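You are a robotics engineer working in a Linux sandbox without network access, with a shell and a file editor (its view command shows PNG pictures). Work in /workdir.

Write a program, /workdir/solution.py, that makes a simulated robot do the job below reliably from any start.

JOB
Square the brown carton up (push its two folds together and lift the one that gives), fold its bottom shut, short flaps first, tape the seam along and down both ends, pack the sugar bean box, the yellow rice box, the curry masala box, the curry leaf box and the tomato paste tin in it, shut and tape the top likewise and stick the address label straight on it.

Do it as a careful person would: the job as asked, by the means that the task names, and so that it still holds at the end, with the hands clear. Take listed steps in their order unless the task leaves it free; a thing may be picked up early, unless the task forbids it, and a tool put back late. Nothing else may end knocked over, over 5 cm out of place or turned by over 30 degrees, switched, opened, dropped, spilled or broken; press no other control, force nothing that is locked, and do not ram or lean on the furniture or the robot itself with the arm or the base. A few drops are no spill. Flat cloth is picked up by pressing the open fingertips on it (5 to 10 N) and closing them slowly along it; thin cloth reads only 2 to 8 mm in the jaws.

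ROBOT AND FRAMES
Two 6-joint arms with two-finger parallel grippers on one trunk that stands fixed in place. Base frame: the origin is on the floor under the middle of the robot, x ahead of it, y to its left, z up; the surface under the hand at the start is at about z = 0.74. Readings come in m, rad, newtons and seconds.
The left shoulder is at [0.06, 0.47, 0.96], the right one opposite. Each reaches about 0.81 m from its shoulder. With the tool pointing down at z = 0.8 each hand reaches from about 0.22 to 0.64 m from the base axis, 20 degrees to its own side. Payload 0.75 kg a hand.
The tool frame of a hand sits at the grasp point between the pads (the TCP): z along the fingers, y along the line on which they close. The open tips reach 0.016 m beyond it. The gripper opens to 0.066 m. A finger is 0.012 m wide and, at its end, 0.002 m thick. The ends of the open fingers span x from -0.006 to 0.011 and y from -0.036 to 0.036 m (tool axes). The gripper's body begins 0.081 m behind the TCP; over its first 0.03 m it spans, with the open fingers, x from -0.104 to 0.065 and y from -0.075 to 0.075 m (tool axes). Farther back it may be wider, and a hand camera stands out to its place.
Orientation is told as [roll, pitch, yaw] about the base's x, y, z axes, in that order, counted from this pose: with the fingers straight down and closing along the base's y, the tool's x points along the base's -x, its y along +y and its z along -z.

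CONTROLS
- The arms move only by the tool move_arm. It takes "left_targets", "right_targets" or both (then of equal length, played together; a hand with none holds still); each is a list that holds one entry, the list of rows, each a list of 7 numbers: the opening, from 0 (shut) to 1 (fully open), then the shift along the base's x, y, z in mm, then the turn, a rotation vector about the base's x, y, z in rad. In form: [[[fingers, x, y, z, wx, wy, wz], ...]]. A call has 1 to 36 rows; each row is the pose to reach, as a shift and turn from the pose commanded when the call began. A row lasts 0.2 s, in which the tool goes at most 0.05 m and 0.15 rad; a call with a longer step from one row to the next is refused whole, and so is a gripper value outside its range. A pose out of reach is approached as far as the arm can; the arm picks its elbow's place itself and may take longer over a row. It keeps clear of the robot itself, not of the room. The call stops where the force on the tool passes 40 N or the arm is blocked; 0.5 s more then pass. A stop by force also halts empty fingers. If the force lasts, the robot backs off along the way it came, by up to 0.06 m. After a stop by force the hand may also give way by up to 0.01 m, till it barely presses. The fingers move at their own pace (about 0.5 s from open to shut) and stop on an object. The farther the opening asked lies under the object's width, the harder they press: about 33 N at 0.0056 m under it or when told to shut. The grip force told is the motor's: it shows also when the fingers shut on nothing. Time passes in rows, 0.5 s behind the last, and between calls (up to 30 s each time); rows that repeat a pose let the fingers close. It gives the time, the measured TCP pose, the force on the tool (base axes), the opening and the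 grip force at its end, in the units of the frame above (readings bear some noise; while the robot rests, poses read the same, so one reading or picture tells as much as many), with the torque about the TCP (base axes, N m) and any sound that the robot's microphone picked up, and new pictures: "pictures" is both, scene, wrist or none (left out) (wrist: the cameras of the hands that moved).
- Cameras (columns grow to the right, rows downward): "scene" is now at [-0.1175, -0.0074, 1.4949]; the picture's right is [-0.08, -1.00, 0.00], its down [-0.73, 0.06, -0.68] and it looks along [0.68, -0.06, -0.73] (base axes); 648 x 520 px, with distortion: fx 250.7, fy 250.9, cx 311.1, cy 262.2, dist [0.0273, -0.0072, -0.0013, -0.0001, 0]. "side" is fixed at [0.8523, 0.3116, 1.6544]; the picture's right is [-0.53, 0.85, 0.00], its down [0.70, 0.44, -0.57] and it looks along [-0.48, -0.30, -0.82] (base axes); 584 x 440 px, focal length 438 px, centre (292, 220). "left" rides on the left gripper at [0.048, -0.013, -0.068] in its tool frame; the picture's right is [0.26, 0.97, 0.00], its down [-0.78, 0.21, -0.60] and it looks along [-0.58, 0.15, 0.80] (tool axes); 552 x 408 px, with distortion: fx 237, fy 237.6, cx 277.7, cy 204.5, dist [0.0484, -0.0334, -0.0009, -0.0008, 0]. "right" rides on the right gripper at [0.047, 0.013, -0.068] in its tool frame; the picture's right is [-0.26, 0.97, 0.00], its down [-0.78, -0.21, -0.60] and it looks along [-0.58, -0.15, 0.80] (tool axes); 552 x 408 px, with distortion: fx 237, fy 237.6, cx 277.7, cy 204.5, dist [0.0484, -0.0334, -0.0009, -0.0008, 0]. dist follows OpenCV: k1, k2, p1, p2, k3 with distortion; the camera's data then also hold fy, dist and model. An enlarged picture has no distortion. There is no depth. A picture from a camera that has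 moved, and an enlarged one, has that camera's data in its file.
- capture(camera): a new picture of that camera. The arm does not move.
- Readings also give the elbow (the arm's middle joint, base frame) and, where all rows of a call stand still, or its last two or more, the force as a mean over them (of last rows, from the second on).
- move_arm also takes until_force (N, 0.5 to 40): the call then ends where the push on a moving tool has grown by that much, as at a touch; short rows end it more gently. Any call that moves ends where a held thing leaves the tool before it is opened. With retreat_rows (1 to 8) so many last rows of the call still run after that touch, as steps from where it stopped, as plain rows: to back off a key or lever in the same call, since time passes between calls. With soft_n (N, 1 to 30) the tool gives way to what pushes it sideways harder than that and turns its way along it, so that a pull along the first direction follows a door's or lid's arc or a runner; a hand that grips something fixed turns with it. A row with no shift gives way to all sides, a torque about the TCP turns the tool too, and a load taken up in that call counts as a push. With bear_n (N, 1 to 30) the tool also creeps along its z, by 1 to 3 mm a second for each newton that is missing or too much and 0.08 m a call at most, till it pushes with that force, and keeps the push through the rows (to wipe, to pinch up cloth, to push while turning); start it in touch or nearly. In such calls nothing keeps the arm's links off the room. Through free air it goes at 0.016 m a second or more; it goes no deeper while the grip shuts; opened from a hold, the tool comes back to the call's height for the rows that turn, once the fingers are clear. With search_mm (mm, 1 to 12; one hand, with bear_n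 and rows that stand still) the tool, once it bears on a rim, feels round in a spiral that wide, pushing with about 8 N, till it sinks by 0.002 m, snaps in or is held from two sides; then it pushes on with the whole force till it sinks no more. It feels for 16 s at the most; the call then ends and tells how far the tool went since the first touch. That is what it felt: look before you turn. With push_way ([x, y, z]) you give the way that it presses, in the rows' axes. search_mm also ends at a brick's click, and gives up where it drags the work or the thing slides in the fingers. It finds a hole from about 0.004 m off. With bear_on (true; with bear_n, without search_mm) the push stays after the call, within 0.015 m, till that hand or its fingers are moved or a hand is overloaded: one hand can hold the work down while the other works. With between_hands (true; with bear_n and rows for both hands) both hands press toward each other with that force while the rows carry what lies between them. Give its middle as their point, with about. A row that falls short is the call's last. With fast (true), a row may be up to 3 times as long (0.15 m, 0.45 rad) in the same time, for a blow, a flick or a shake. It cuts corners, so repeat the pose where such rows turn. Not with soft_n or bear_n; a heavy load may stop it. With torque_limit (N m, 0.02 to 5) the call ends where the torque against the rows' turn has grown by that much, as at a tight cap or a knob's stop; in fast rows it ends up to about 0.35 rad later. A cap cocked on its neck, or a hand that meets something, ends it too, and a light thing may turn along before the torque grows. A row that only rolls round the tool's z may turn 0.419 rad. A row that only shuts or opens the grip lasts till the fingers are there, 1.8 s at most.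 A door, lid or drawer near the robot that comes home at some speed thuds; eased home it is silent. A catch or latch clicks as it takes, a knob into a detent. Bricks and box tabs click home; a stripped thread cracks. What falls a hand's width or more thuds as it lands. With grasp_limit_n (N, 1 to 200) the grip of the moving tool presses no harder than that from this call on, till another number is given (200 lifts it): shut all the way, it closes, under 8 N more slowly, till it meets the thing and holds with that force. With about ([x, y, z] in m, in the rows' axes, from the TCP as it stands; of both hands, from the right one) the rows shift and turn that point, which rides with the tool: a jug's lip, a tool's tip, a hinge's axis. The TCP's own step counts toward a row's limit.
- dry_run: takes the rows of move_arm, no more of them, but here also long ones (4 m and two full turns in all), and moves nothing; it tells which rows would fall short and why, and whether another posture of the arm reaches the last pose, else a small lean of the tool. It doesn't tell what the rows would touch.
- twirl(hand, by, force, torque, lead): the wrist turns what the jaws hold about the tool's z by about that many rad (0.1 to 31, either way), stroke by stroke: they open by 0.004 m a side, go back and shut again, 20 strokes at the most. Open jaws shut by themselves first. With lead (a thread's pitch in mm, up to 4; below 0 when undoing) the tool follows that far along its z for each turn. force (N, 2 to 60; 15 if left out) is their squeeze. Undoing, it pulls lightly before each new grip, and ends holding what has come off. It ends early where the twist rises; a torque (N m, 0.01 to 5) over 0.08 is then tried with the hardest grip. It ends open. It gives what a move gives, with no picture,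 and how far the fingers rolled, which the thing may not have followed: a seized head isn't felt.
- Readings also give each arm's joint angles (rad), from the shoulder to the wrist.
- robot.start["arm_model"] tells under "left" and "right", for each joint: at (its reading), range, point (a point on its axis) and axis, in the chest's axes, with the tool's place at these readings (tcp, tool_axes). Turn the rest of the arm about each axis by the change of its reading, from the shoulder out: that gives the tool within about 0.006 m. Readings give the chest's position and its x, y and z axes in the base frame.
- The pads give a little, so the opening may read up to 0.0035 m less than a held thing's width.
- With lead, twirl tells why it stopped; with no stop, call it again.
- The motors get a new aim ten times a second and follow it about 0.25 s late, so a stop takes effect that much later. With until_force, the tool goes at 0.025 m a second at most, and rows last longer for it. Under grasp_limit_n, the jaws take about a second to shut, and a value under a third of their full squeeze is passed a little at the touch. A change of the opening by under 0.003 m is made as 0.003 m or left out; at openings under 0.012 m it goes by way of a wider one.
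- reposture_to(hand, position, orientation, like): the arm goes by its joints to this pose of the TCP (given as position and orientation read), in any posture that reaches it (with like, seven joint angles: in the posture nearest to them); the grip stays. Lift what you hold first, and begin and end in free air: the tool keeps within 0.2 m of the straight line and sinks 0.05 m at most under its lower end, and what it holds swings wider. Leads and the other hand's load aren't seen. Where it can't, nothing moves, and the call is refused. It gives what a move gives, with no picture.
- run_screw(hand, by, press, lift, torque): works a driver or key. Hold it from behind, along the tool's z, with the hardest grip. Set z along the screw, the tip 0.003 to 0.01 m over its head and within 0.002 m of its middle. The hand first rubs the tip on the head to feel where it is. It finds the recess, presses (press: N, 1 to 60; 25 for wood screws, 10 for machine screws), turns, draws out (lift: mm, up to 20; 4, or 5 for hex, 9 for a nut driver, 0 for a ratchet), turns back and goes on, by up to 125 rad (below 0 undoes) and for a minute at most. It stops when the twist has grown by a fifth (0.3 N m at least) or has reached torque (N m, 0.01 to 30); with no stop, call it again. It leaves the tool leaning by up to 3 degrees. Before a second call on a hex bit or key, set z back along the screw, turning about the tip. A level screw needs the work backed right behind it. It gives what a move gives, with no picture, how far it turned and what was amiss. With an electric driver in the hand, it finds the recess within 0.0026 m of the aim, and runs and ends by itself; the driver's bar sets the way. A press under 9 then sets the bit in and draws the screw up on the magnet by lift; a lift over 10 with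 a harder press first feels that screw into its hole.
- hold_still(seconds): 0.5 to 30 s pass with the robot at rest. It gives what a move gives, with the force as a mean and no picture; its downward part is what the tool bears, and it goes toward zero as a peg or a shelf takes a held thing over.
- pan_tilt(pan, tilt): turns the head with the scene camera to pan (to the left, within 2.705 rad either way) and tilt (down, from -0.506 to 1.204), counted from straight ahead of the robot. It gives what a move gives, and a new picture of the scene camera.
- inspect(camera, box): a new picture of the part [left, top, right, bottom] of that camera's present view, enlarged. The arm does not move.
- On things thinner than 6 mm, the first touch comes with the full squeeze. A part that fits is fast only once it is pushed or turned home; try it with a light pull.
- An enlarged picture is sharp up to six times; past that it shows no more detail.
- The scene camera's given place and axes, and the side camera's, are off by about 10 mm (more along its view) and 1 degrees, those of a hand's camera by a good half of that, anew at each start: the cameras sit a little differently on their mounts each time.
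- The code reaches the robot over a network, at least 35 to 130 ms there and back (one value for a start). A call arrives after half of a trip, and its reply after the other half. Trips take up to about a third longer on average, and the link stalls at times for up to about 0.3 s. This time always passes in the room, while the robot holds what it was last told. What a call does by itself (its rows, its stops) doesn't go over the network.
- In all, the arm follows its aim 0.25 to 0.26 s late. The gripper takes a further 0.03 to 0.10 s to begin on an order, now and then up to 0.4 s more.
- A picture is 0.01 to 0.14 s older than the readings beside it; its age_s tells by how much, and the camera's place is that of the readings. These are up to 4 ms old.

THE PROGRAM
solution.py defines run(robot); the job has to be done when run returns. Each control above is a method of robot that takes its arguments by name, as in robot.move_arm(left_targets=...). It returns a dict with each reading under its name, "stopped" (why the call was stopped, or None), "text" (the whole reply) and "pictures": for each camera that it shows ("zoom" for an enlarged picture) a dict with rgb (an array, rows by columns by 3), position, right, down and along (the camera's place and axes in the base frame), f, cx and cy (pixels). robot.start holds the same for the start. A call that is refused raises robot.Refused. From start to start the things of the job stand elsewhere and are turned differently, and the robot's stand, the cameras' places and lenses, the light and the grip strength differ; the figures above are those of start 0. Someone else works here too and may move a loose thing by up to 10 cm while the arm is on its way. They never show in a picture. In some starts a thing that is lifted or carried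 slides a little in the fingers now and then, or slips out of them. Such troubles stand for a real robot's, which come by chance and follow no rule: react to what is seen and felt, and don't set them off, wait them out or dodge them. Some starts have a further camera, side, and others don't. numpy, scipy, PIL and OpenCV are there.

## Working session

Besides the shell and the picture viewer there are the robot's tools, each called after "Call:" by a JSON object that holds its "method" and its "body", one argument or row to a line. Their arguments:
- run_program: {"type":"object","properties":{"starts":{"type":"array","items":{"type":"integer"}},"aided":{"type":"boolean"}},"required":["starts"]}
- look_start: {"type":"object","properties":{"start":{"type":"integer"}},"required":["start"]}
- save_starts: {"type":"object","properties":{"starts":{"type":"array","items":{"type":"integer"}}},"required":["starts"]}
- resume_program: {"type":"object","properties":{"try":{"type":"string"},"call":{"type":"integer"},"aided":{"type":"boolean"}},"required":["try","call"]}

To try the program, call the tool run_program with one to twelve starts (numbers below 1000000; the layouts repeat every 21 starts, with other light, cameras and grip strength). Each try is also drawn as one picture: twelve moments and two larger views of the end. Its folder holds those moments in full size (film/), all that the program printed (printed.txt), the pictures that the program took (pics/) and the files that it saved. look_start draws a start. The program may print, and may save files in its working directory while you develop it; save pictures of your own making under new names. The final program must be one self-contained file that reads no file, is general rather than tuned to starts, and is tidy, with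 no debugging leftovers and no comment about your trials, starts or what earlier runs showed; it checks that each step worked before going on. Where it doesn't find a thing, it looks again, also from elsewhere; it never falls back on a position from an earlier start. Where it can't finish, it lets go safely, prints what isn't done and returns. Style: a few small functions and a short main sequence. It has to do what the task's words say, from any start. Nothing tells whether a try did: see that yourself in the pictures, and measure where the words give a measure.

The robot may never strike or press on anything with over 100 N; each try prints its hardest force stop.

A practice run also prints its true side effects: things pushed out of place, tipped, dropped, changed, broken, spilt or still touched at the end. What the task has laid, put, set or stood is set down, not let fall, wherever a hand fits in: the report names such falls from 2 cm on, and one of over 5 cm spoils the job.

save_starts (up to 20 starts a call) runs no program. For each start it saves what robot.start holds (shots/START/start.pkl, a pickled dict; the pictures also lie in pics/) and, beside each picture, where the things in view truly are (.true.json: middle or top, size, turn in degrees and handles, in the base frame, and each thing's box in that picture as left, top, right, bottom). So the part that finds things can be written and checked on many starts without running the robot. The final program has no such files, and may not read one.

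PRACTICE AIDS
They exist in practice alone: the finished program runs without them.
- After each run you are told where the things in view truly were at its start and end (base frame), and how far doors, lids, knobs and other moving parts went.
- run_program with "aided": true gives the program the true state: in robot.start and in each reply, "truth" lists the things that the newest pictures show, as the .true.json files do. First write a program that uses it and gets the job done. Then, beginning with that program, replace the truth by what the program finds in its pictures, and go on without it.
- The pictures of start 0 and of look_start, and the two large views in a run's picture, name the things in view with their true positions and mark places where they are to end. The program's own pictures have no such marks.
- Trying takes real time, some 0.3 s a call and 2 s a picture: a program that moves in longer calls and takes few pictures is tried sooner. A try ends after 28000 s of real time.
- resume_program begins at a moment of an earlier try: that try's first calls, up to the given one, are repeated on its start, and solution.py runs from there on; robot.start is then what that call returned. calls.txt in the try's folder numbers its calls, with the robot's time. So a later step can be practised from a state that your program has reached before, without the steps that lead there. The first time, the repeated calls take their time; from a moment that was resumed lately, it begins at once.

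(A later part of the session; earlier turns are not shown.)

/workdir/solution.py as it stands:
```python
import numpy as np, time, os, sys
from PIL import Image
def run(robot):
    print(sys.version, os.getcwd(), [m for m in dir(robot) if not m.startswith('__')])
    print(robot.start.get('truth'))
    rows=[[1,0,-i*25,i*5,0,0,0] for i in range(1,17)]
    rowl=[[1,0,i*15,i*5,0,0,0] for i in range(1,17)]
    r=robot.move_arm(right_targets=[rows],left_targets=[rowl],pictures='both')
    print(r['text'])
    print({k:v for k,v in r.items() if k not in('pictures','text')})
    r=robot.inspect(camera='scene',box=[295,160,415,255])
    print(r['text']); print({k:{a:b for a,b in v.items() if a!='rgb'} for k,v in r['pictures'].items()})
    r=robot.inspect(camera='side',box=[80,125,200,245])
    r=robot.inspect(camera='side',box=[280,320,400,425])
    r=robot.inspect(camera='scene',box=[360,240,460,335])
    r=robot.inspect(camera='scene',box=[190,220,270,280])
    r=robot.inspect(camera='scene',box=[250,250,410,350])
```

```bash
cd /workdir && cat > dev/x0.py <<'EOF'
import numpy as np, cv2, pickle, os
from scipy.spatial.transform import Rotation
np.set_printoptions(precision=4, suppress=True, linewidth=200)
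X, Y, Z = np.eye(3)
DOWN = np.diag([-1.0, 1.0, -1.0])
TABLE=0.74
def vec(*a): return np.array(a, float)
def unit(v): return np.asarray(v,float)/np.linalg.norm(v)
def rot(axis, deg): return Rotation.from_rotvec(unit(axis)*np.radians(deg)).as_matrix()
def rotvec(R): return Rotation.from_matrix(R).as_rotvec()
def turn(w): return Rotation.from_rotvec(w).as_matrix()
def tool(z, y):
    z=unit(z); y=unit(y-np.dot(y,z)*z)
    return np.column_stack([np.cross(y,z),y,z])
SIDE={'left':-1,'right':1}
LIM=np.array([[-3.054,3.054],[-1.815,1.222],[0.035,3.107],[-3.054,3.054],[-1.833,2.199],[-3.054,3.054]])
def Ry(a): c,s=np.cos(a),np.sin(a); return np.array([[c,0,s],[0,1,0],[-s,0,c]])
def Rz(a): c,s=np.cos(a),np.sin(a); return np.array([[c,-s,0],[s,c,0],[0,0,1]])
def fk(h,q):
    s=SIDE[h]; S=vec(.06,-.47*s,.96)
    A=Rz(s*q[0])@Ry(q[1]); E=S+A@vec(.0595,0,.3); B=A@Ry(q[2]); W=E+B[:,2]*.3
    R=B@Rz(s*q[3])@Ry(q[4])@Rz(s*q[5])
    return W+.1998*R[:,2],R,E,W
def ik(h,p,R,flip=False):
    s=SIDE[h]; d=p-.1998*R[:,2]-vec(.06,-.47*s,.96)
    a=np.arctan2(d[1],d[0]); r=np.hypot(d[0],d[1]); D=np.hypot(r,d[2])
    L=np.hypot(.0595,.3); o=np.arctan2(.0595,.3)
    c=(D*D-L*L-.09)/(2*L*.3)
    if abs(c)>1: return None
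    e=np.arccos(c)
    q1=np.arctan2(r,d[2])-np.arctan2(.3*np.sin(e),L+.3*np.cos(e))-o
    M=(Rz(a)@Ry(q1+e+o)).T@R
    f=-1 if flip else 1
    return vec(s*a,q1,e+o,s*np.arctan2(f*M[1,2],f*M[0,2]),f*np.arccos(np.clip(M[2,2],-1,1)),s*np.arctan2(f*M[2,1],-f*M[2,0]))
class Hand:
    def __init__(s,name): s.name=name; s.grip=1.0
    def read(s,r):
        n=s.name
        s.p=vec(*r[n+'_position']); s.R=Rotation.from_euler('xyz',r[n+'_orientation']).as_matrix()@DOWN
        s.f=vec(*r[n+'_contact_force']); s.tq=vec(*r[n+'_torque']); s.width=r[n+'_gripper_width']; s.gf=r[n+'_grip_force']
        s.q=np.delete(vec(*r[n+'_joint angles']),2)
    def sync(s): s.cp,s.cR=s.p.copy(),s.R.copy()
class Rig:
    def __init__(s,robot):
        s.robot=robot; s.L,s.R=Hand('left'),Hand('right'); s.T={}; s.n=0
        s.take(robot.start); s.L.sync(); s.R.sync()
    def take(s,r):
        s.last=r
        if 'left_position' in r: s.L.read(r); s.R.read(r); s.t=r['t']
        for t in r.get('truth') or []: s.T[t['name'].replace('brown carton ','')]=t
        return r
    def call(s,name,**kw):
        s.n+=1
        return s.take(getattr(s.robot,name)(**kw))
    def move(s,paths,v=.2,w=.7,hold=0,sync=False,**kw):
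        """paths: {hand:[(p,R,grip),...]}"""
        if sync:
            for h in paths: h.sync()
        cur={h:(h.cp,h.cR,h.grip) for h in paths}; rows={h:[] for h in paths}
        for k in range(max(map(len,paths.values()))):
            nxt={}
            for h,P in paths.items():
                t=tuple(P[min(k,len(P)-1)])+(None,None)
                nxt[h]=tuple(c if a is None else a for a,c in zip(t[:3],cur[h]))
            n=max(max(np.linalg.norm(nxt[h][0]-cur[h][0])/(v*.2),np.linalg.norm(rotvec(nxt[h][1]@cur[h][1].T))/(w*.2)) for h in paths)
            n=max(1,int(np.ceil(n-1e-6)))
            for h in paths:
                a,b=cur[h],nxt[h]; dw=rotvec(b[1]@a[1].T)
                rows[h]+=[(a[0]+(b[0]-a[0])*i/n,turn(dw*i/n)@a[1],b[2]) for i in range(1,n+1)]
            cur=nxt
        for h in paths: rows[h]+=[rows[h][-1]]*hold
        N=len(rows[h]); pics=kw.pop('pictures','none'); m=int(np.ceil(N/np.ceil(N/36)))
        for i in range(0,N,m):
            args={h.name+'_targets':[[[float(g),*((p-h.cp)*1000).tolist(),*rotvec(R@h.cR.T).tolist()] for p,R,g in rows[h][i:i+m]]] for h in paths}
            if i+m>=N and pics!='none': args['pictures']=pics
            r=s.call('move_arm',**args,**kw)
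            for h in paths: h.cp,h.cR,h.grip=rows[h][i:i+m][-1]
            if r['stopped']:
                print('  stopped:',r['stopped'])
                for h in paths: h.sync()
                break
        extra=[l for l in r['text'].split('\n') if not l.startswith(('left_','right_','t:','chest','head','left joints','right joints'))]
        if extra: print('  text:',extra)
        return r
    def go(s,h,p=None,R=None,g=None,**kw): return s.move({h:[(p,R,g)]},**kw)
    def by(s,h,d,**kw): return s.move({h:[(h.cp+d,None,None)]},**kw)
    def fix(s,T,n=2,tol=.0015,**kw):
        for i in range(n):
            P={h:[(h.cp+p-h.p,R@h.R.T@h.cR,None)] for h,(p,R) in T.items() if np.linalg.norm(p-h.p)>tol or np.linalg.norm(rotvec(R@h.R.T))>.015}
            if not P: break
            s.move(P,**kw)
    def show(s,tag='',hs=None):
        for h in hs or (s.L,s.R):
            print(f'[{s.n} t={s.t}] {tag} {h.name[0]} p{h.p} dp{np.round((h.p-h.cp)*1000,1)} dR{np.round(np.degrees(rotvec(h.R@h.cR.T)),1)} f{h.f} tq{h.tq} w{h.width} gf{h.gf} q{np.round(h.q,2)}')
    def snap(s,cam,box=None):
        r=s.call('inspect',camera=cam,box=[int(b) for b in box]) if box else s.call('capture',camera=cam)
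        return r['pictures']['zoom' if box else cam]
    def zoom(s,cam,p,half):
        c=s.robot.start['pictures'].get(cam) if not hasattr(s,'cams') else s.cams[cam]
        d=p-c['position']; z=d@c['along']; u=c['cx']+c['f']*(d@c['right'])/z; v=c['cy']+c['f']*(d@c['down'])/z
        H,W=c['rgb'].shape[:2]; a=c['f']*half/z; b=a*H/W
        return s.snap(cam,[max(0,u-a),max(0,v-b),min(W,u+a),min(H,v+b)])
    def ang(s,tag=''):
        print(f'[{s.n}]',tag,{t['name'][13:]:t['now'] for t in s.last.get('truth',[]) if 'now' in t},[(t['centre'],t['yaw'],t['tilt']) for t in s.last.get('truth',[]) if t['name']=='brown carton'])
    def save(s):
        d=dict(s.__dict__); d.pop('robot'); d.pop('last'); d['L']=s.L.__dict__; d['R']=s.R.__dict__
        if 'cams' not in d: d['cams']=s.robot.start['pictures']
        pickle.dump(d,open(f'ck{s.n}.pkl','wb')); print('checkpoint',s.n)
    def load(s,path):
        d=pickle.load(open('/workdir/runs/'+path,'rb')); s.L.__dict__.update(d.pop('L')); s.R.__dict__.update(d.pop('R')); s.__dict__.update(d)
EOF
cat > b.sh <<'EOF'
#!/bin/bash
# usage: b.sh exp.py  -> solution.py = x0 + exp
cat /workdir/dev/x0.py "$@" > /workdir/solution.py && python3 -m py_compile /workdir/solution.py
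EOF
chmod +x b.sh
cat > mont.py <<'EOF'
import sys,glob,cv2,numpy as np,os
# mont.py run pattern cols width
run=sorted(glob.glob('/workdir/runs/*'),key=os.path.getmtime)[-1] if sys.argv[1]=='last' else glob.glob('/workdir/runs/'+sys.argv[1]+'*')[0]
fs=[]
for pat in sys.argv[2].split(','): fs+=sorted(glob.glob(run+'/'+(pat if '/' in pat else 'pics/'+pat)+('' if pat.endswith('g') else '*.png')))
cols=int(sys.argv[3]) if len(sys.argv)>3 else 3; W=int(sys.argv[4]) if len(sys.argv)>4 else 480; H=int(W*.78)
ims=[]
for f in fs:
    im=cv2.imread(f); k=min(W/im.shape[1],H/im.shape[0]); im=cv2.resize(im,None,fx=k,fy=k,interpolation=cv2.INTER_AREA)
    g=np.clip(110/max(im.mean(),1),1,1.8); im=np.clip(255*(im/255.)**(1/g**.8),0,255).astype(np.uint8)
    c=np.zeros((H,W,3),np.uint8); c[:im.shape[0],:im.shape[1]]=im[:H,:W]
    cv2.putText(c,os.path.basename(f)[:-4],(3,14),0,.5,(0,255,255),1); ims.append(c)
while len(ims)%cols: ims.append(np.zeros((H,W,3),np.uint8))
cv2.imwrite('/workdir/tmp/m.png',np.vstack([np.hstack(ims[i:i+cols]) for i in range(0,len(ims),cols)])); print(run,len(fs))
EOF
cat > dev/e1.py <<'EOF'
def run(robot):
    g=Rig(robot); L,R=g.L,g.R
    c=g.T['brown carton']; a=np.radians(c['yaw']); u=vec(np.cos(a),np.sin(a),0); n=np.cross(Z,u)
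    C=vec(*c['centre']); C[2]=TABLE
    lf=C-u*.122; rf=C+u*.292; hinge=C+u*.12
    RL=tool(-Z+u*.3,u*-1); RR=tool(-Z-u*.3,-u)
    pl=lf-u*.012+Z*.06; pr=rf+u*.012+Z*.06
    g.move({L:[(pl+Z*.08,RL,0),(pl,RL,0)],R:[(pr+Z*.08,RR,0),(pr,RR,0)]}); g.show('above')
    g.fix({L:(pl,RL),R:(pr,RR)}); g.show('fixed')
    g.zoom('side',pr,.12); g.zoom('side',pl,.12);g.snap('left');g.snap('right')
    g.save()
    for h in (L,R):
        g.by(h,-Z*.07,until_force=5,v=.03); g.show('touch',[h])
    g.zoom('side',pr-Z*.04,.1); g.zoom('side',pl-Z*.04,.1); g.zoom('scene',pr-Z*.04,.12); g.zoom('scene',pl-Z*.04,.12); g.snap('left');g.snap('right')
    g.save()
EOF
./b.sh dev/e1.py
```

```text
(no output)
```

Call:
{"method": "run_program", "body": {
  "starts": [11],
  "aided": true
}}

```text
start 11: the program ran to its end; ended at 10 s after 15 calls; force stops 0; side effects: none; picture: runs/003_start11/film.png
truly, at the start (base frame, m): brown carton middle [0.376, 0.075, 0.742], turned -90.0 degrees; sugar bean box middle [0.261, 0.299, 0.761], turned -174.0 degrees; brown carton inside top [0.331, 0.075, 0.828], turned -90.0 degrees; yellow rice box middle [0.339, 0.416, 0.761], turned -121.0 degrees; curry masala box middle [0.463, 0.358, 0.755], turned 91.0 degrees; curry leaf box middle [0.564, 0.127, 0.754], turned -107.0 degrees; tomato paste tin middle [0.271, -0.285, 0.759], turned -90.0 degrees; address label middle [0.591, 0.3, 0.815], turned -90.0 degrees; brown carton back wall middle [0.376, -0.095, 0.752], turned to 178.0 degrees (shut 90.0, open 0.0); brown carton back bottom flap middle [0.282, -0.095, 0.752], turned to 0.0 degrees (shut 90.0, open 0.0); brown carton right bottom flap middle [0.286, -0.13, 0.745], turned to -0.0 degrees (shut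 90.0, open 0.0); brown carton back top flap middle [0.47, -0.095, 0.752], turned to 0.0 degrees (shut 90.0, open 0.0); brown carton right top flap middle [0.466, -0.13, 0.745], turned to -0.0 degrees (shut 90.0, open 0.0); brown carton front bottom flap middle [0.282, 0.075, 0.742], turned to 0.0 degrees (shut 90.0, open 0.0); brown carton left wall middle [0.376, 0.11, 0.749], turned to 2.0 degrees (shut 90.0, open 0.0); brown carton left bottom flap middle [0.286, 0.11, 0.749], turned to 0.0 degrees (shut 90.0, open 0.0)
truly, at the end (base frame, m): brown carton middle [0.376, 0.075, 0.742], turned -90.0 degrees; sugar bean box middle [0.261, 0.299, 0.761], turned -174.0 degrees; brown carton inside top [0.331, 0.075, 0.828], turned -90.0 degrees; yellow rice box middle [0.339, 0.416, 0.761], turned -121.0 degrees; curry masala box middle [0.463, 0.358, 0.755], turned 91.0 degrees; curry leaf box middle [0.564, 0.127, 0.754], turned -107.0 degrees; tomato paste tin middle [0.271, -0.285, 0.759], turned -90.0 degrees; address label middle [0.591, 0.3, 0.815], turned -90.0 degrees; brown carton right wall middle [0.376, -0.13, 0.745], turned to 2.0 degrees (shut 90.0, open 0.0); brown carton left wall middle [0.376, 0.11, 0.749], turned to 2.0 degrees (shut 90.0, open 0.0); red tape gun middle [0.42, -0.331, 0.769], turned 10.0 degrees; brown carton right bottom flap middle [0.286, -0.13, 0.745], turned to -0.0 degrees (shut 90.0, open 0.0); brown carton back wall middle [0.376, -0.095, 0.752], turned to 178.0 degrees (shut 90.0, open 0.0); brown carton left top flap middle [0.466, 0.11, 0.749], turned to 0.0 degrees (shut 90.0, open 0.0); brown carton right top flap middle [0.466, -0.13, 0.745], turned to -0.0 degrees (shut 90.0, open 0.0); brown carton left bottom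 flap middle [0.286, 0.11, 0.749], turned to 0.0 degrees (shut 90.0, open 0.0)
truly, parts that move: brown carton back wall turns from 90 (shut) to 0 (open) degrees: 178 at the start, 178 to 178 on the way, 178 at the end; brown carton back bottom flap turns from 90 (shut) to 0 (open) degrees: 0 at the start, 0 to 0 on the way, 0 at the end; brown carton right bottom flap turns from 90 (shut) to 0 (open) degrees: -0 at the start, -0 to -0 on the way, -0 at the end; brown carton back top flap turns from 90 (shut) to 0 (open) degrees: 0 at the start, 0 to 0 on the way, 0 at the end; brown carton right top flap turns from 90 (shut) to 0 (open) degrees: -0 at the start, -0 to -0 on the way, -0 at the end; brown carton front bottom flap turns from 90 (shut) to 0 (open) degrees: 0 at the start, 0 to 0 on the way, 0 at the end; brown carton left wall turns from 90 (shut) to 0 (open) degrees: 2 at the start, 2 to 2 on the way, 2 at the end; brown carton left bottom flap turns from 90 (shut) to 0 (open) degrees: 0 at the start, 0 to 0 on the way, 0 at the end
[1 t=2.2] above l p[0.3761 0.2098 0.8068] dp[0.1 0.8 6.8] dR[-0.2 -0.7  0.4] f[0.9 0.8 2.5] tq[ 0.05  0.12 -0.06] w0.0 gf24.9 q[0.57 0.38 2.   0.42 0.62 0.25]
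[1 t=2.2] above r p[ 0.3754 -0.2291  0.8125] dp[-0.6 -0.1 12.5] dR[ 1.1 -0.6  0.2] f[1.2 0.  2.5] tq[-0.04  0.06  0.03] w0.0 gf25.8 q[0.52 0.35 2.05 0.46 0.64 0.16]
[3 t=3.7] fixed l p[0.3754 0.2092 0.7974] dp[-3.9  3.1 -0. ] dR[ 0.1 -0.2  0.4] f[-4.2  2.4  0.4] tq[-0.01 -0.17  0.02] w0.0 gf25.3 q[0.57 0.41 2.   0.43 0.62 0.23]
[3 t=3.7] fixed r p[ 0.3751 -0.2304  0.7976] dp[-3.2 -3.8  7.2] dR[ 0.8 -0.3 -0.2] f[-4.3 -2.4  0.7] tq[-0.02 -0.14  0.01] w0.0 gf25.4 q[0.52 0.39 2.04 0.44 0.62 0.18]
checkpoint 7
  stopped: stopped in row 10 (left hand): the force on the tool changed by as much as was asked; the commanded pose now lies on the row's line, as far along as the tool got
  text: ["stopped in row 10 (left hand): the force on the tool changed by as much as was asked; the commanded pose now lies on the row's line, as far along as the tool got"]
[8 t=6.8] touch l p[0.3758 0.2082 0.7512] dp[0. 0. 0.] dR[0. 0. 0.] f[-2.9 -0.1  4.5] tq[-0.07 -0.12  0.06] w0.0 gf24.9 q[0.57 0.54 1.99 0.52 0.52 0.12]
  stopped: stopped in row 10 (right hand): the force on the tool changed by as much as was asked; the commanded pose now lies on the row's line, as far along as the tool got
  text: ["stopped in row 10 (right hand): the force on the tool changed by as much as was asked; the commanded pose now lies on the row's line, as far along as the tool got"]
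[9 t=9.7] touch r p[ 0.3784 -0.2283  0.7586] dp[0. 0. 0.] dR[0. 0. 0.] f[-0.2 -0.9  4.8] tq[0.06 0.08 0.  ] w0.0 gf25.8 q[0.52 0.49 2.04 0.54 0.51 0.06]
checkpoint 15
```

```bash
cd /workdir; python3 mont.py last '00[1-9],01' 4 400; cat $(ls -dt runs/* | head -1)/printed.txt
```

```text
/workdir/runs/003_start11 10
[1 t=2.2] above l p[0.3761 0.2098 0.8068] dp[0.1 0.8 6.8] dR[-0.2 -0.7  0.4] f[0.9 0.8 2.5] tq[ 0.05  0.12 -0.06] w0.0 gf24.9 q[0.57 0.38 2.   0.42 0.62 0.25]
[1 t=2.2] above r p[ 0.3754 -0.2291  0.8125] dp[-0.6 -0.1 12.5] dR[ 1.1 -0.6  0.2] f[1.2 0.  2.5] tq[-0.04  0.06  0.03] w0.0 gf25.8 q[0.52 0.35 2.05 0.46 0.64 0.16]
[3 t=3.7] fixed l p[0.3754 0.2092 0.7974] dp[-3.9  3.1 -0. ] dR[ 0.1 -0.2  0.4] f[-4.2  2.4  0.4] tq[-0.01 -0.17  0.02] w0.0 gf25.3 q[0.57 0.41 2.   0.43 0.62 0.23]
[3 t=3.7] fixed r p[ 0.3751 -0.2304  0.7976] dp[-3.2 -3.8  7.2] dR[ 0.8 -0.3 -0.2] f[-4.3 -2.4  0.7] tq[-0.02 -0.14  0.01] w0.0 gf25.4 q[0.52 0.39 2.04 0.44 0.62 0.18]
checkpoint 7
  stopped: stopped in row 10 (left hand): the force on the tool changed by as much as was asked; the commanded pose now lies on the row's line, as far along as the tool got
  text: ["stopped in row 10 (left hand): the force on the tool changed by as much as was asked; the commanded pose now lies on the row's line, as far along as the tool got"]
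[8 t=6.8] touch l p[0.3758 0.2082 0.7512] dp[0. 0. 0.] dR[0. 0. 0.] f[-2.9 -0.1  4.5] tq[-0.07 -0.12  0.06] w0.0 gf24.9 q[0.57 0.54 1.99 0.52 0.52 0.12]
  stopped: stopped in row 10 (right hand): the force on the tool changed by as much as was asked; the commanded pose now lies on the row's line, as far along as the tool got
  text: ["stopped in row 10 (right hand): the force on the tool changed by as much as was asked; the commanded pose now lies on the row's line, as far along as the tool got"]
[9 t=9.7] touch r p[ 0.3784 -0.2283  0.7586] dp[0. 0. 0.] dR[0. 0. 0.] f[-0.2 -0.9  4.8] tq[0.06 0.08 0.  ] w0.0 gf25.8 q[0.52 0.49 2.04 0.54 0.51 0.06]
checkpoint 15
```

View /workdir/tmp/m.png

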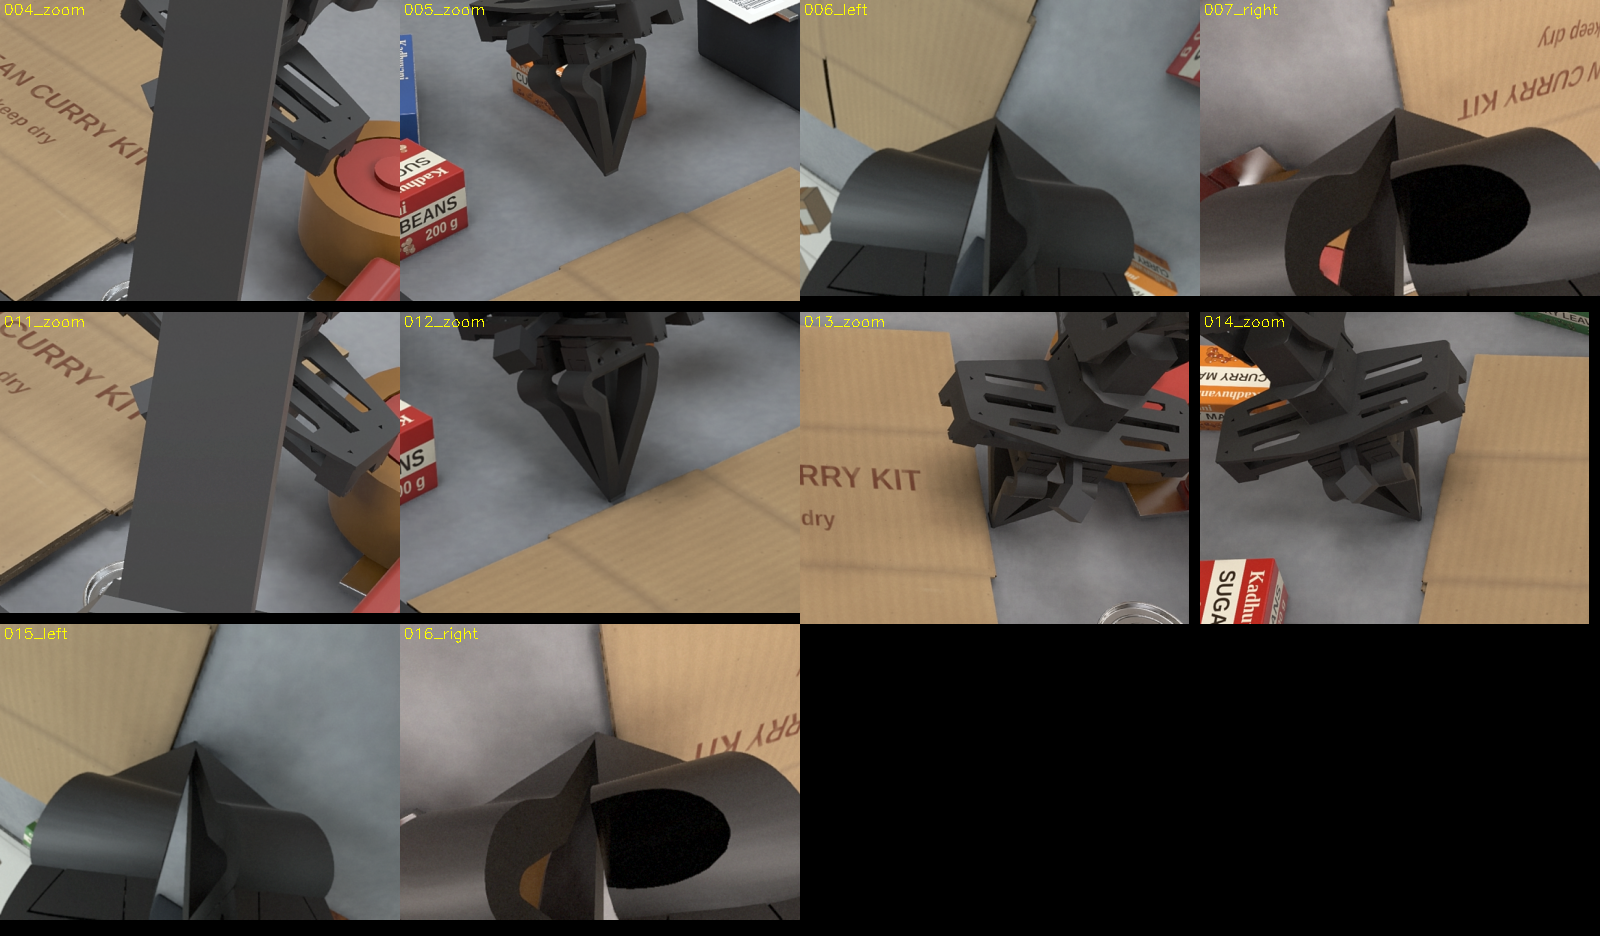

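```bash
cd /workdir && sed -i "s/^        if extra: print.*/        if extra and not r['stopped']: print('  text:',extra)/; s/print('  stopped:',r\['stopped'\])/print('  stopped:',r['stopped'][:110])/" dev/x0.py && cat > dev/e2.py <<'EOF'
def run(robot):
    g=Rig(robot); g.load('003_start11/ck15.pkl'); L,R=g.L,g.R
    c=g.T['brown carton']; a=np.radians(c['yaw']); u=vec(np.cos(a),np.sin(a),0); n=np.cross(Z,u)
    C=vec(*c['centre']); C[2]=TABLE
    lf=C-u*.122; rf=C+u*.292; hinge=C+u*.12
    RR=tool(-Z-u*.7,-u)
    g.by(R,Z*.025); g.go(R,rf+u*.028+Z*.03,RR); g.fix({R:(rf+u*.028+Z*.03,RR)})
    g.by(R,-Z*.04,until_force=5,v=.03); g.show('touch',[R])
    g.zoom('scene',rf,.1)
    g.by(R,-u*.05,until_force=8,v=.03); g.show('push')
    g.zoom('scene',C+u*.08,.3); g.ang()
    g.save()
    p0=R.cp.copy(); d=p0-hinge; 
    for th in (15,30,45,60,75,90,105,120,135):
        t=np.radians(th); 
        p=p0+.172*(u*(np.cos(t)-1)+Z*np.sin(t))-(u*np.cos(t)+Z*np.sin(t))*.006
        g.go(R,p,v=.08); g.show(th); g.zoom('scene',C+u*.05+Z*.08,.3); g.ang()
        if th==90: g.save()
    g.by(R,u*.15+Z*.06); g.zoom('scene',C+u*.05+Z*.08,.3); g.ang()
    g.call('hold_still',seconds=10);g.zoom('scene',C+u*.05+Z*.08,.3); g.ang()
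EOF
./b.sh dev/e2.py
```

```text
(no output)
```

Call:
{"method": "resume_program", "body": {
  "try": "003_start11",
  "call": 15,
  "aided": true
}}

```text
start 11: the program ran to its end; ended at 39 s after 29 calls; force stops 0; side effects: none; picture: runs/004_start11/film.png
truly, at the start (base frame, m): brown carton middle [0.376, 0.075, 0.742], turned -90.0 degrees; sugar bean box middle [0.261, 0.299, 0.761], turned -174.0 degrees; brown carton inside top [0.331, 0.075, 0.828], turned -90.0 degrees; yellow rice box middle [0.339, 0.416, 0.761], turned -121.0 degrees; curry masala box middle [0.463, 0.358, 0.755], turned 91.0 degrees; curry leaf box middle [0.564, 0.127, 0.754], turned -107.0 degrees; tomato paste tin middle [0.271, -0.285, 0.759], turned -90.0 degrees; address label middle [0.591, 0.3, 0.815], turned -90.0 degrees; brown carton back wall middle [0.376, -0.095, 0.752], turned to 178.0 degrees (shut 90.0, open 0.0); brown carton back bottom flap middle [0.282, -0.095, 0.752], turned to 0.0 degrees (shut 90.0, open 0.0); brown carton right bottom flap middle [0.286, -0.13, 0.745], turned to -0.0 degrees (shut 90.0, open 0.0); brown carton back top flap middle [0.47, -0.095, 0.752], turned to 0.0 degrees (shut 90.0, open 0.0); brown carton right top flap middle [0.466, -0.13, 0.745], turned to -0.0 degrees (shut 90.0, open 0.0); brown carton front bottom flap middle [0.282, 0.075, 0.742], turned to 0.0 degrees (shut 90.0, open 0.0); brown carton left wall middle [0.376, 0.11, 0.749], turned to 2.0 degrees (shut 90.0, open 0.0); brown carton left bottom flap middle [0.286, 0.11, 0.749], turned to 0.0 degrees (shut 90.0, open 0.0)
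truly, at the end (base frame, m): brown carton middle [0.379, 0.087, 0.742], turned -90.0 degrees; sugar bean box middle [0.261, 0.299, 0.761], turned -174.0 degrees; brown carton inside top [0.335, 0.087, 0.828], turned -90.0 degrees; yellow rice box middle [0.339, 0.416, 0.761], turned -121.0 degrees; curry masala box middle [0.463, 0.358, 0.755], turned 91.0 degrees; curry leaf box middle [0.564, 0.127, 0.754], turned -107.0 degrees; tomato paste tin middle [0.271, -0.285, 0.759], turned -90.0 degrees; address label middle [0.591, 0.3, 0.815], turned -90.0 degrees; brown carton left wall middle [0.379, 0.122, 0.749], turned to 2.0 degrees (shut 90.0, open 0.0); brown carton left top flap middle [0.469, 0.122, 0.749], turned to 0.0 degrees (shut 90.0, open 0.0); brown carton left bottom flap middle [0.289, 0.123, 0.749], turned to 0.0 degrees (shut 90.0, open 0.0); brown carton front top flap middle [0.473, 0.087, 0.742], turned to -0.0 degrees (shut 90.0, open 0.0); brown carton front bottom flap middle [0.285, 0.088, 0.742], turned to -0.0 degrees (shut 90.0, open 0.0); brown carton back wall middle [0.379, -0.083, 0.752], turned to 178.0 degrees (shut 90.0, open 0.0); brown carton back bottom flap middle [0.285, -0.082, 0.752], turned to 0.0 degrees (shut 90.0, open 0.0); brown carton back top flap middle [0.472, -0.083, 0.752], turned to 0.0 degrees (shut 90.0, open 0.0)
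truly, parts that move: brown carton back wall turns from 90 (shut) to 0 (open) degrees: 178 at the start, 178 to 178 on the way, 178 at the end; brown carton back bottom flap turns from 90 (shut) to 0 (open) degrees: 0 at the start, 0 to 0 on the way, 0 at the end; brown carton right bottom flap turns from 90 (shut) to 0 (open) degrees: -0 at the start, -0 to -0 on the way, -0 at the end; brown carton back top flap turns from 90 (shut) to 0 (open) degrees: 0 at the start, 0 to 0 on the way, 0 at the end; brown carton right top flap turns from 90 (shut) to 0 (open) degrees: -0 at the start, -0 to -0 on the way, -0 at the end; brown carton front bottom flap turns from 90 (shut) to 0 (open) degrees: 0 at the start, 0 to 0 on the way, -0 at the end; brown carton left wall turns from 90 (shut) to 0 (open) degrees: 2 at the start, 2 to 2 on the way, 2 at the end; brown carton left bottom flap turns from 90 (shut) to 0 (open) degrees: 0 at the start, 0 to 0 on the way, 0 at the end
23.5] 90 r p[ 0.3762 -0.0479  0.9311] dp[-0.1 -3.1 -1.4] dR[-0.2  0.1 -0.2] f[-3.6 -5.1 -0.6] tq[ 0.09 -0.08 -0.06] w0.0 gf25.4 q[0.77 0.38 1.61 0.61 0.8  0.42]
[34]  {'left wall': 2.0, 'left top flap': 0.0, 'left bottom flap': 0.0, 'front top flap': -0.0, 'front bottom flap': -0.0, 'back wall': 178.0, 'right wall': 2.0, 'back bottom flap': 0.0} [([0.379, 0.087, 0.742], -90.0, 0)]
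checkpoint 34
[35 t=24.8] 105 l p[0.3778 0.2098 0.7514] dp[2.  1.6 0.2] dR[ 0.2 -0.  -0. ] f[ 0.  -0.2 -1. ] tq[ 0.01 -0.04 -0.01] w0.0 gf25.2 q[0.57 0.54 1.99 0.52 0.52 0.12]
[35 t=24.8] 105 r p[ 0.3754 -0.0043  0.9249] dp[-0.9 -2.5 -1.9] dR[-0.3  0.1 -0.2] f[-5.5 -4.5 -0.6] tq[ 0.06 -0.07 -0.1 ] w0.0 gf25.7 q[0.84 0.48 1.46 0.56 0.8  0.53]
[36]  {'left wall': 2.0, 'left top flap': 0.0, 'left bottom flap': 0.0, 'front top flap': -0.0, 'front bottom flap': -0.0, 'back wall': 178.0, 'back bottom flap': 0.0, 'right wall': 2.0} [([0.379, 0.087, 0.742], -90.0, 0)]
[37 t=26.0] 120 l p[0.3778 0.2098 0.7514] dp[2.  1.6 0.2] dR[ 0.2 -0.  -0. ] f[ 1.2 -1.1  0.5] tq[ 0.01 -0.11  0.01] w0.0 gf24.9 q[0.57 0.54 1.99 0.52 0.52 0.12]
[37 t=26.0] 120 r p[0.3761 0.0359 0.9067] dp[-0.2 -2.3 -3.6] dR[-0.4  0.2 -0.2] f[-5.2 -5.5 -0.3] tq[ 0.07 -0.04 -0.07] w0.0 gf25.5 q[0.89 0.61 1.31 0.52 0.8  0.61]
[38]  {'left wall': 2.0, 'left top flap': 0.0, 'left bottom flap': 0.0, 'front top flap': -0.0, 'front bottom flap': -0.0, 'back wall': 178.0, 'back bottom flap': 0.0, 'back top flap': 0.0} [([0.379, 0.087, 0.742], -90.0, 0)]
[39 t=27.2] 135 l p[0.3777 0.2099 0.7514] dp[1.9 1.7 0.2] dR[ 0.2 -0.  -0. ] f[ 0.8 -0.3 -0.6] tq[ 0.03 -0.07  0.  ] w0.0 gf25.0 q[0.57 0.54 1.99 0.52 0.52 0.12]
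[39 t=27.2] 135 r p[0.3755 0.0688 0.8796] dp[-0.8 -3.8 -4.3] dR[-0.7  0.3 -0.1] f[-5.1 -7.4 -0.2] tq[0.02 0.07 0.03] w0.0 gf25.5 q[0.93 0.74 1.16 0.5  0.8  0.67]
[40]  {'left wall': 2.0, 'left top flap': 0.0, 'left bottom flap': 0.0, 'front top flap': -0.0, 'front bottom flap': -0.0, 'back wall': 178.0, 'back bottom flap': 0.0, 'back top flap': 0.0} [([0.379, 0.087, 0.742], -90.0, 0)]
[42]  {'left wall': 2.0, 'left top flap': 0.0, 'left bottom flap': 0.0, 'front top flap': -0.0, 'front bottom flap': -0.0, 'back wall': 178.0, 'right wall': 2.0, 'back bottom flap': 0.0} [([0.379, 0.087, 0.742], -90.0, 0)]
[44]  {'left wall': 2.0, 'left top flap': 0.0, 'left bottom flap': 0.0, 'front top flap': -0.0, 'front bottom flap': -0.0, 'back wall': 178.0, 'right wall': 2.0, 'back bottom flap': 0.0} [([0.379, 0.087, 0.742], -90.0, 0)]
```

```bash
cd /workdir; python3 mont.py last '*zoom' 5 320
```

```text
/workdir/runs/004_start11 13
```

View /workdir/tmp/m.png

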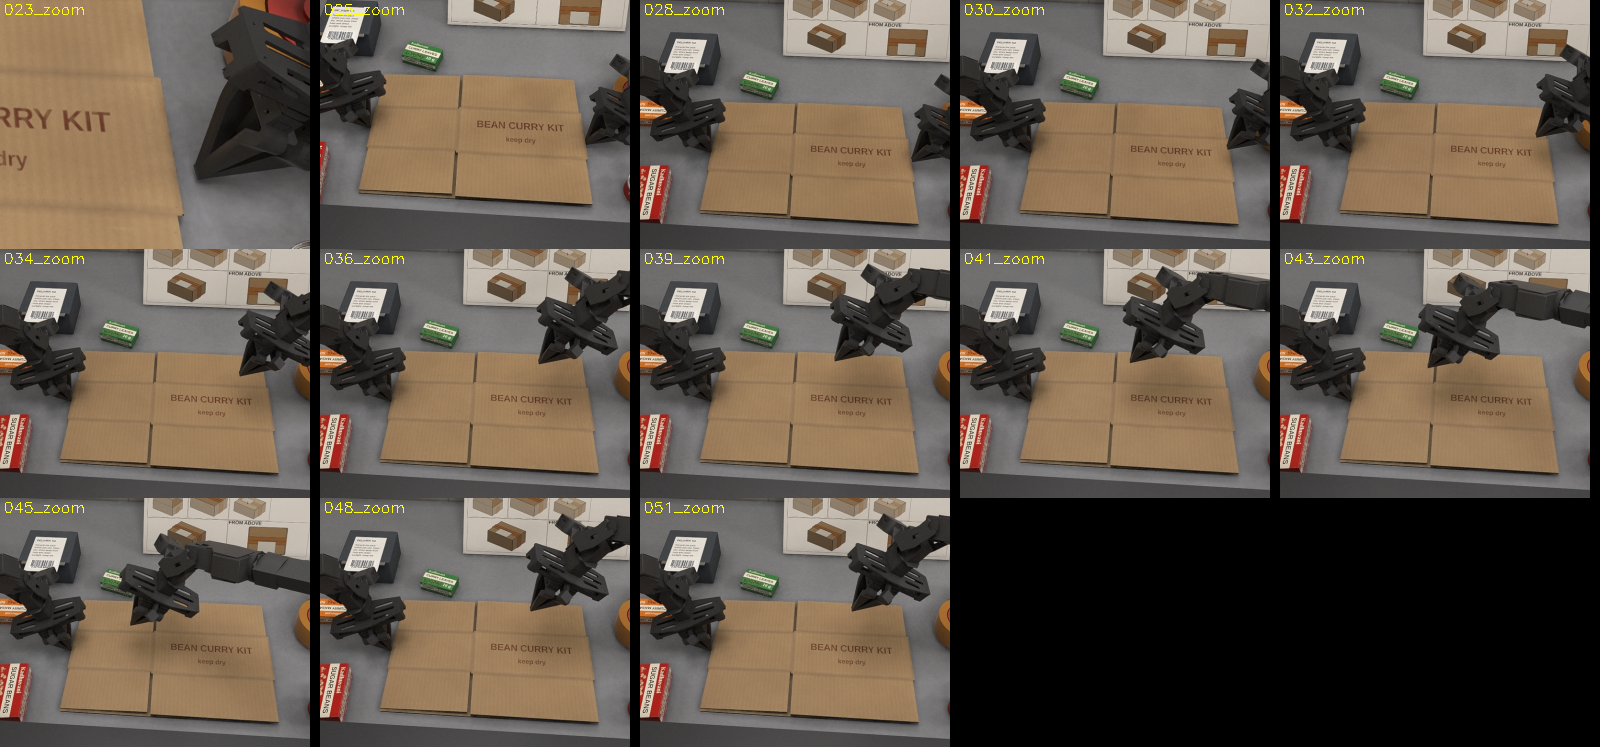

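```bash
cd /workdir && grep -v "wall" runs/004_start11/printed.txt | head -12 | cut -c1-150
```

```text
  stopped: stopped in row 3 (right hand): the force on the tool changed by as much as was asked; the commanded pose now l
[19 t=13.9] touch r p[ 0.3722 -0.2442  0.7613] dp[0. 0. 0.] dR[0. 0. 0.] f[ 2.   1.6 -2.9] tq[-0.18 -0.08 -0.03] w0.0 gf25.4 q[ 0.34  0.51  2.17  1.21
  stopped: stopped in row 8 (right hand): the force on the tool changed by as much as was asked; the commanded pose now l
[21 t=16.2] push l p[0.3778 0.2102 0.7513] dp[2.  2.  0.1] dR[ 0.2 -0.1 -0. ] f[-3.   2.2  0.6] tq[ 0.02 -0.14  0.06] w0.0 gf24.8 q[0.57 0.54 1.99 0.5
[21 t=16.2] push r p[ 0.3763 -0.2168  0.7665] dp[0. 0. 0.] dR[0. 0. 0.] f[ 1.3  1.  -0.5] tq[-0.11 -0.05 -0.03] w0.0 gf25.8 q[ 0.41  0.51  2.12  1.22 
checkpoint 22
[23 t=17.5] 15 l p[0.3779 0.21   0.7513] dp[2.1 1.8 0.1] dR[ 0.2 -0.1 -0. ] f[-1.3  0.6  0.1] tq[ 0.03 -0.16  0.04] w0.0 gf25.0 q[0.57 0.54 1.99 0.52 
[23 t=17.5] 15 r p[ 0.3705 -0.2089  0.7978] dp[ -5.8  -3.8 -11.7] dR[-0.7  1.7 -0.4] f[-0.4 -0.8 -3.5] tq[-0.04 -0.1  -0.1 ] w0.0 gf25.2 q[ 0.44  0.42
[25 t=18.7] 30 l p[0.3779 0.2099 0.7514] dp[2.1 1.7 0.2] dR[ 0.2 -0.1 -0. ] f[-1.7  0.7  0.4] tq[-0.01 -0.13  0.01] w0.0 gf25.5 q[0.57 0.54 1.99 0.52 
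[25 t=18.7] 30 r p[ 0.3721 -0.1921  0.8368] dp[ -4.2  -3.5 -12.7] dR[-0.8  1.7 -0.3] f[ 0.5 -0.1 -4.7] tq[-0.01 -0.1  -0.08] w0.0 gf26.1 q[ 0.48  0.34
[27 t=19.9] 45 l p[0.378  0.2098 0.7514] dp[2.2 1.6 0.2] dR[ 0.2 -0.1 -0. ] f[-1.3  1.5 -0.2] tq[-0.02 -0.11  0.01] w0.0 gf25.3 q[0.57 0.54 1.99 0.52 
[27 t=19.9] 45 r p[ 0.3736 -0.1653  0.8705] dp[ -2.7  -3.1 -13.4] dR[-0.9  1.7 -0.3] f[ 0.5 -0.3 -4.1] tq[ 0.02 -0.07 -0.17] w0.0 gf25.4 q[ 0.55  0.29
```

```bash
cd /workdir && python3 - <<'EOF'
s=open('dev/x0.py').read()
s=s.replace("X, Y, Z = np.eye(3)","X, Y, Z = np.eye(3)\n_log=open('log.txt','w',buffering=1)\ndef log(*a): print(*a,file=_log)")
s=s.replace("print('  stopped","log('  stopped").replace("print('  text","log('  text").replace("print(f'[{s.n}","log(f'[{s.n}").replace("print('checkpoint'","log('checkpoint'")
open('dev/x0.py','w').write(s)
EOF
cat > dev/e3.py <<'EOF'
def run(robot):
    g=Rig(robot); L,R=g.L,g.R
    rng=np.random.default_rng(1); D=[]
    def rec(kind,pic=None):
        D.append(dict(kind=kind,n=g.n,pic=pic,**{h.name:dict(h.__dict__) for h in (L,R)}))
    rec('start')
    park={L:(vec(.3,.5,1.05),DOWN),R:(vec(.3,-.5,1.05),DOWN)}
    c=vec(*g.T['brown carton']['centre'])+vec(0,-.085,0)
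    for h,o in ((L,R),(R,L)):
        s=SIDE[h.name]
        g.move({o:[park[o]]}); rec('park')
        k=0
        while k<14:
            p=c+vec(rng.uniform(-.12,.1),-s*rng.uniform(-.03,.22),rng.uniform(.17,.32))
            look=unit(c+rng.normal(0,.03,3)-p)
            z=unit(look+rng.normal(0,.2,3)); Rm=tool(z,rot(Z,rng.uniform(-80,80))@Y)
            ax=Rm@vec(-.58,-s*.15,.8); Rm=turn(np.cross(ax,look)*.9)@Rm
            q=ik(h.name,p,Rm)
            if q is None or np.any(q<LIM[:,0]+.2) or np.any(q>LIM[:,1]-.2) or q[4]<.35 or q[2]<.6 or abs(q[3])>1.7 or abs(q[5])>2.4: continue
            k+=1
            g.go(h,p,Rm,hold=1); rec('move',g.snap(h.name))
            for j in range(2):
                g.go(h,h.cp+rng.normal(0,.012,3),turn(rng.normal(0,.03,3))@h.cR); rec('small')
            g.call('hold_still',seconds=1); rec('still')
        g.move({h:[park[h]]}); rec('park')
    rec('scene',g.zoom('scene',c,.26))
    pickle.dump((D,g.T),open('D.pkl','wb'))
EOF
./b.sh dev/e3.py
```

```text
(no output)
```

Call:
{"method": "run_program", "body": {
  "starts": [11,5],
  "aided": true
}}

```text
start 11: the program ran to its end; ended at 170 s after 145 calls; force stops 0; side effects: none; picture: runs/005_start11/film.png
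truly, at the start (base frame, m): brown carton middle [0.376, 0.075, 0.742], turned -90.0 degrees; sugar bean box middle [0.261, 0.299, 0.761], turned -174.0 degrees; brown carton inside top [0.331, 0.075, 0.828], turned -90.0 degrees; yellow rice box middle [0.339, 0.416, 0.761], turned -121.0 degrees; curry masala box middle [0.463, 0.358, 0.755], turned 91.0 degrees; curry leaf box middle [0.564, 0.127, 0.754], turned -107.0 degrees; tomato paste tin middle [0.271, -0.285, 0.759], turned -90.0 degrees; address label middle [0.591, 0.3, 0.815], turned -90.0 degrees; brown carton back wall middle [0.376, -0.095, 0.752], turned to 178.0 degrees (shut 90.0, open 0.0); brown carton back bottom flap middle [0.282, -0.095, 0.752], turned to 0.0 degrees (shut 90.0, open 0.0); brown carton right bottom flap middle [0.286, -0.13, 0.745], turned to -0.0 degrees (shut 90.0, open 0.0); brown carton back top flap middle [0.47, -0.095, 0.752], turned to 0.0 degrees (shut 90.0, open 0.0); brown carton right top flap middle [0.466, -0.13, 0.745], turned to -0.0 degrees (shut 90.0, open 0.0); brown carton front bottom flap middle [0.282, 0.075, 0.742], turned to 0.0 degrees (shut 90.0, open 0.0); brown carton left wall middle [0.376, 0.11, 0.749], turned to 2.0 degrees (shut 90.0, open 0.0); brown carton left bottom flap middle [0.286, 0.11, 0.749], turned to 0.0 degrees (shut 90.0, open 0.0)
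truly, at the end (base frame, m): brown carton middle [0.376, 0.075, 0.742], turned -90.0 degrees; sugar bean box middle [0.261, 0.299, 0.761], turned -174.0 degrees; brown carton inside top [0.331, 0.075, 0.828], turned -90.0 degrees; yellow rice box middle [0.339, 0.416, 0.761], turned -121.0 degrees; curry masala box middle [0.463, 0.358, 0.755], turned 91.0 degrees; curry leaf box middle [0.564, 0.127, 0.754], turned -107.0 degrees; tomato paste tin middle [0.271, -0.285, 0.759], turned -90.0 degrees; address label middle [0.591, 0.3, 0.815], turned -90.0 degrees; red tape gun middle [0.42, -0.331, 0.769], turned 10.0 degrees
truly, parts that move: brown carton back wall turns from 90 (shut) to 0 (open) degrees: 178 at the start, 178 to 178 on the way, 178 at the end; brown carton back bottom flap turns from 90 (shut) to 0 (open) degrees: 0 at the start, 0 to 0 on the way, 0 at the end; brown carton right bottom flap turns from 90 (shut) to 0 (open) degrees: -0 at the start, -0 to -0 on the way, -0 at the end; brown carton back top flap turns from 90 (shut) to 0 (open) degrees: 0 at the start, 0 to 0 on the way, 0 at the end; brown carton right top flap turns from 90 (shut) to 0 (open) degrees: -0 at the start, -0 to -0 on the way, -0 at the end; brown carton front bottom flap turns from 90 (shut) to 0 (open) degrees: 0 at the start, 0 to 0 on the way, 0 at the end; brown carton left wall turns from 90 (shut) to 0 (open) degrees: 2 at the start, 2 to 2 on the way, 2 at the end; brown carton left bottom flap turns from 90 (shut) to 0 (open) degrees: 0 at the start, 0 to 0 on the way, 0 at the end

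start 5: the program ran to its end; ended at 178 s after 145 calls; force stops 0; side effects: none; picture: runs/005_start5/film.png
truly, at the start (base frame, m): brown carton middle [0.451, 0.085, 0.742], turned -81.0 degrees; sugar bean box middle [0.434, 0.272, 0.761], turned -175.0 degrees; brown carton inside top [0.407, 0.078, 0.828], turned -81.0 degrees; yellow rice box middle [0.271, 0.239, 0.761], turned -56.0 degrees; curry masala box middle [0.317, 0.415, 0.755], turned 169.0 degrees; curry leaf box middle [0.436, 0.432, 0.754], turned 42.0 degrees; tomato paste tin middle [0.244, -0.338, 0.759], turned -107.0 degrees; address label middle [0.675, 0.171, 0.815], turned -126.0 degrees; brown carton back bottom flap middle [0.384, -0.097, 0.752], turned to 0.0 degrees (shut 90.0, open 0.0); brown carton front bottom flap middle [0.358, 0.071, 0.742], turned to 0.0 degrees (shut 90.0, open 0.0); brown carton left bottom flap middle [0.357, 0.106, 0.749], turned to 0.0 degrees (shut 90.0, open 0.0); brown carton back wall middle [0.477, -0.083, 0.752], turned to 178.0 degrees (shut 90.0, open 0.0); brown carton left wall middle [0.446, 0.12, 0.749], turned to 2.0 degrees (shut 90.0, open 0.0); brown carton back top flap middle [0.569, -0.069, 0.752], turned to 0.0 degrees (shut 90.0, open 0.0); brown carton front top flap middle [0.544, 0.099, 0.742], turned to 0.0 degrees (shut 90.0, open 0.0); brown carton left top flap middle [0.535, 0.133, 0.749], turned to 0.0 degrees (shut 90.0, open 0.0)
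truly, at the end (base frame, m): brown carton middle [0.451, 0.085, 0.742], turned -81.0 degrees; sugar bean box middle [0.434, 0.272, 0.761], turned -175.0 degrees; brown carton inside top [0.407, 0.078, 0.828], turned -81.0 degrees; yellow rice box middle [0.271, 0.239, 0.761], turned -56.0 degrees; curry masala box middle [0.317, 0.415, 0.755], turned 169.0 degrees; curry leaf box middle [0.436, 0.432, 0.754], turned 42.0 degrees; tomato paste tin middle [0.244, -0.338, 0.759], turned -107.0 degrees; address label middle [0.675, 0.171, 0.815], turned -126.0 degrees; red tape gun middle [0.429, -0.396, 0.769], turned 27.0 degrees
truly, parts that move: brown carton back bottom flap turns from 90 (shut) to 0 (open) degrees: 0 at the start, 0 to 0 on the way, 0 at the end; brown carton front bottom flap turns from 90 (shut) to 0 (open) degrees: 0 at the start, 0 to 0 on the way, 0 at the end; brown carton left bottom flap turns from 90 (shut) to 0 (open) degrees: 0 at the start, 0 to 0 on the way, 0 at the end; brown carton back wall turns from 90 (shut) to 0 (open) degrees: 178 at the start, 178 to 178 on the way, 178 at the end; brown carton left wall turns from 90 (shut) to 0 (open) degrees: 2 at the start, 2 to 2 on the way, 2 at the end; brown carton back top flap turns from 90 (shut) to 0 (open) degrees: 0 at the start, 0 to 0 on the way, 0 at the end; brown carton front top flap turns from 90 (shut) to 0 (open) degrees: 0 at the start, 0 to 0 on the way, 0 at the end; brown carton left top flap turns from 90 (shut) to 0 (open) degrees: 0 at the start, 0 to 0 on the way, 0 at the end
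```

```bash
cd /workdir; ls runs; cat runs/00[56]*/log.txt; python3 mont.py 005 '0*left,0*right' 8 200
```

```text
002_start0
003_start11
004_start11
005_start11
005_start5
/workdir/runs/005_start5 18
```

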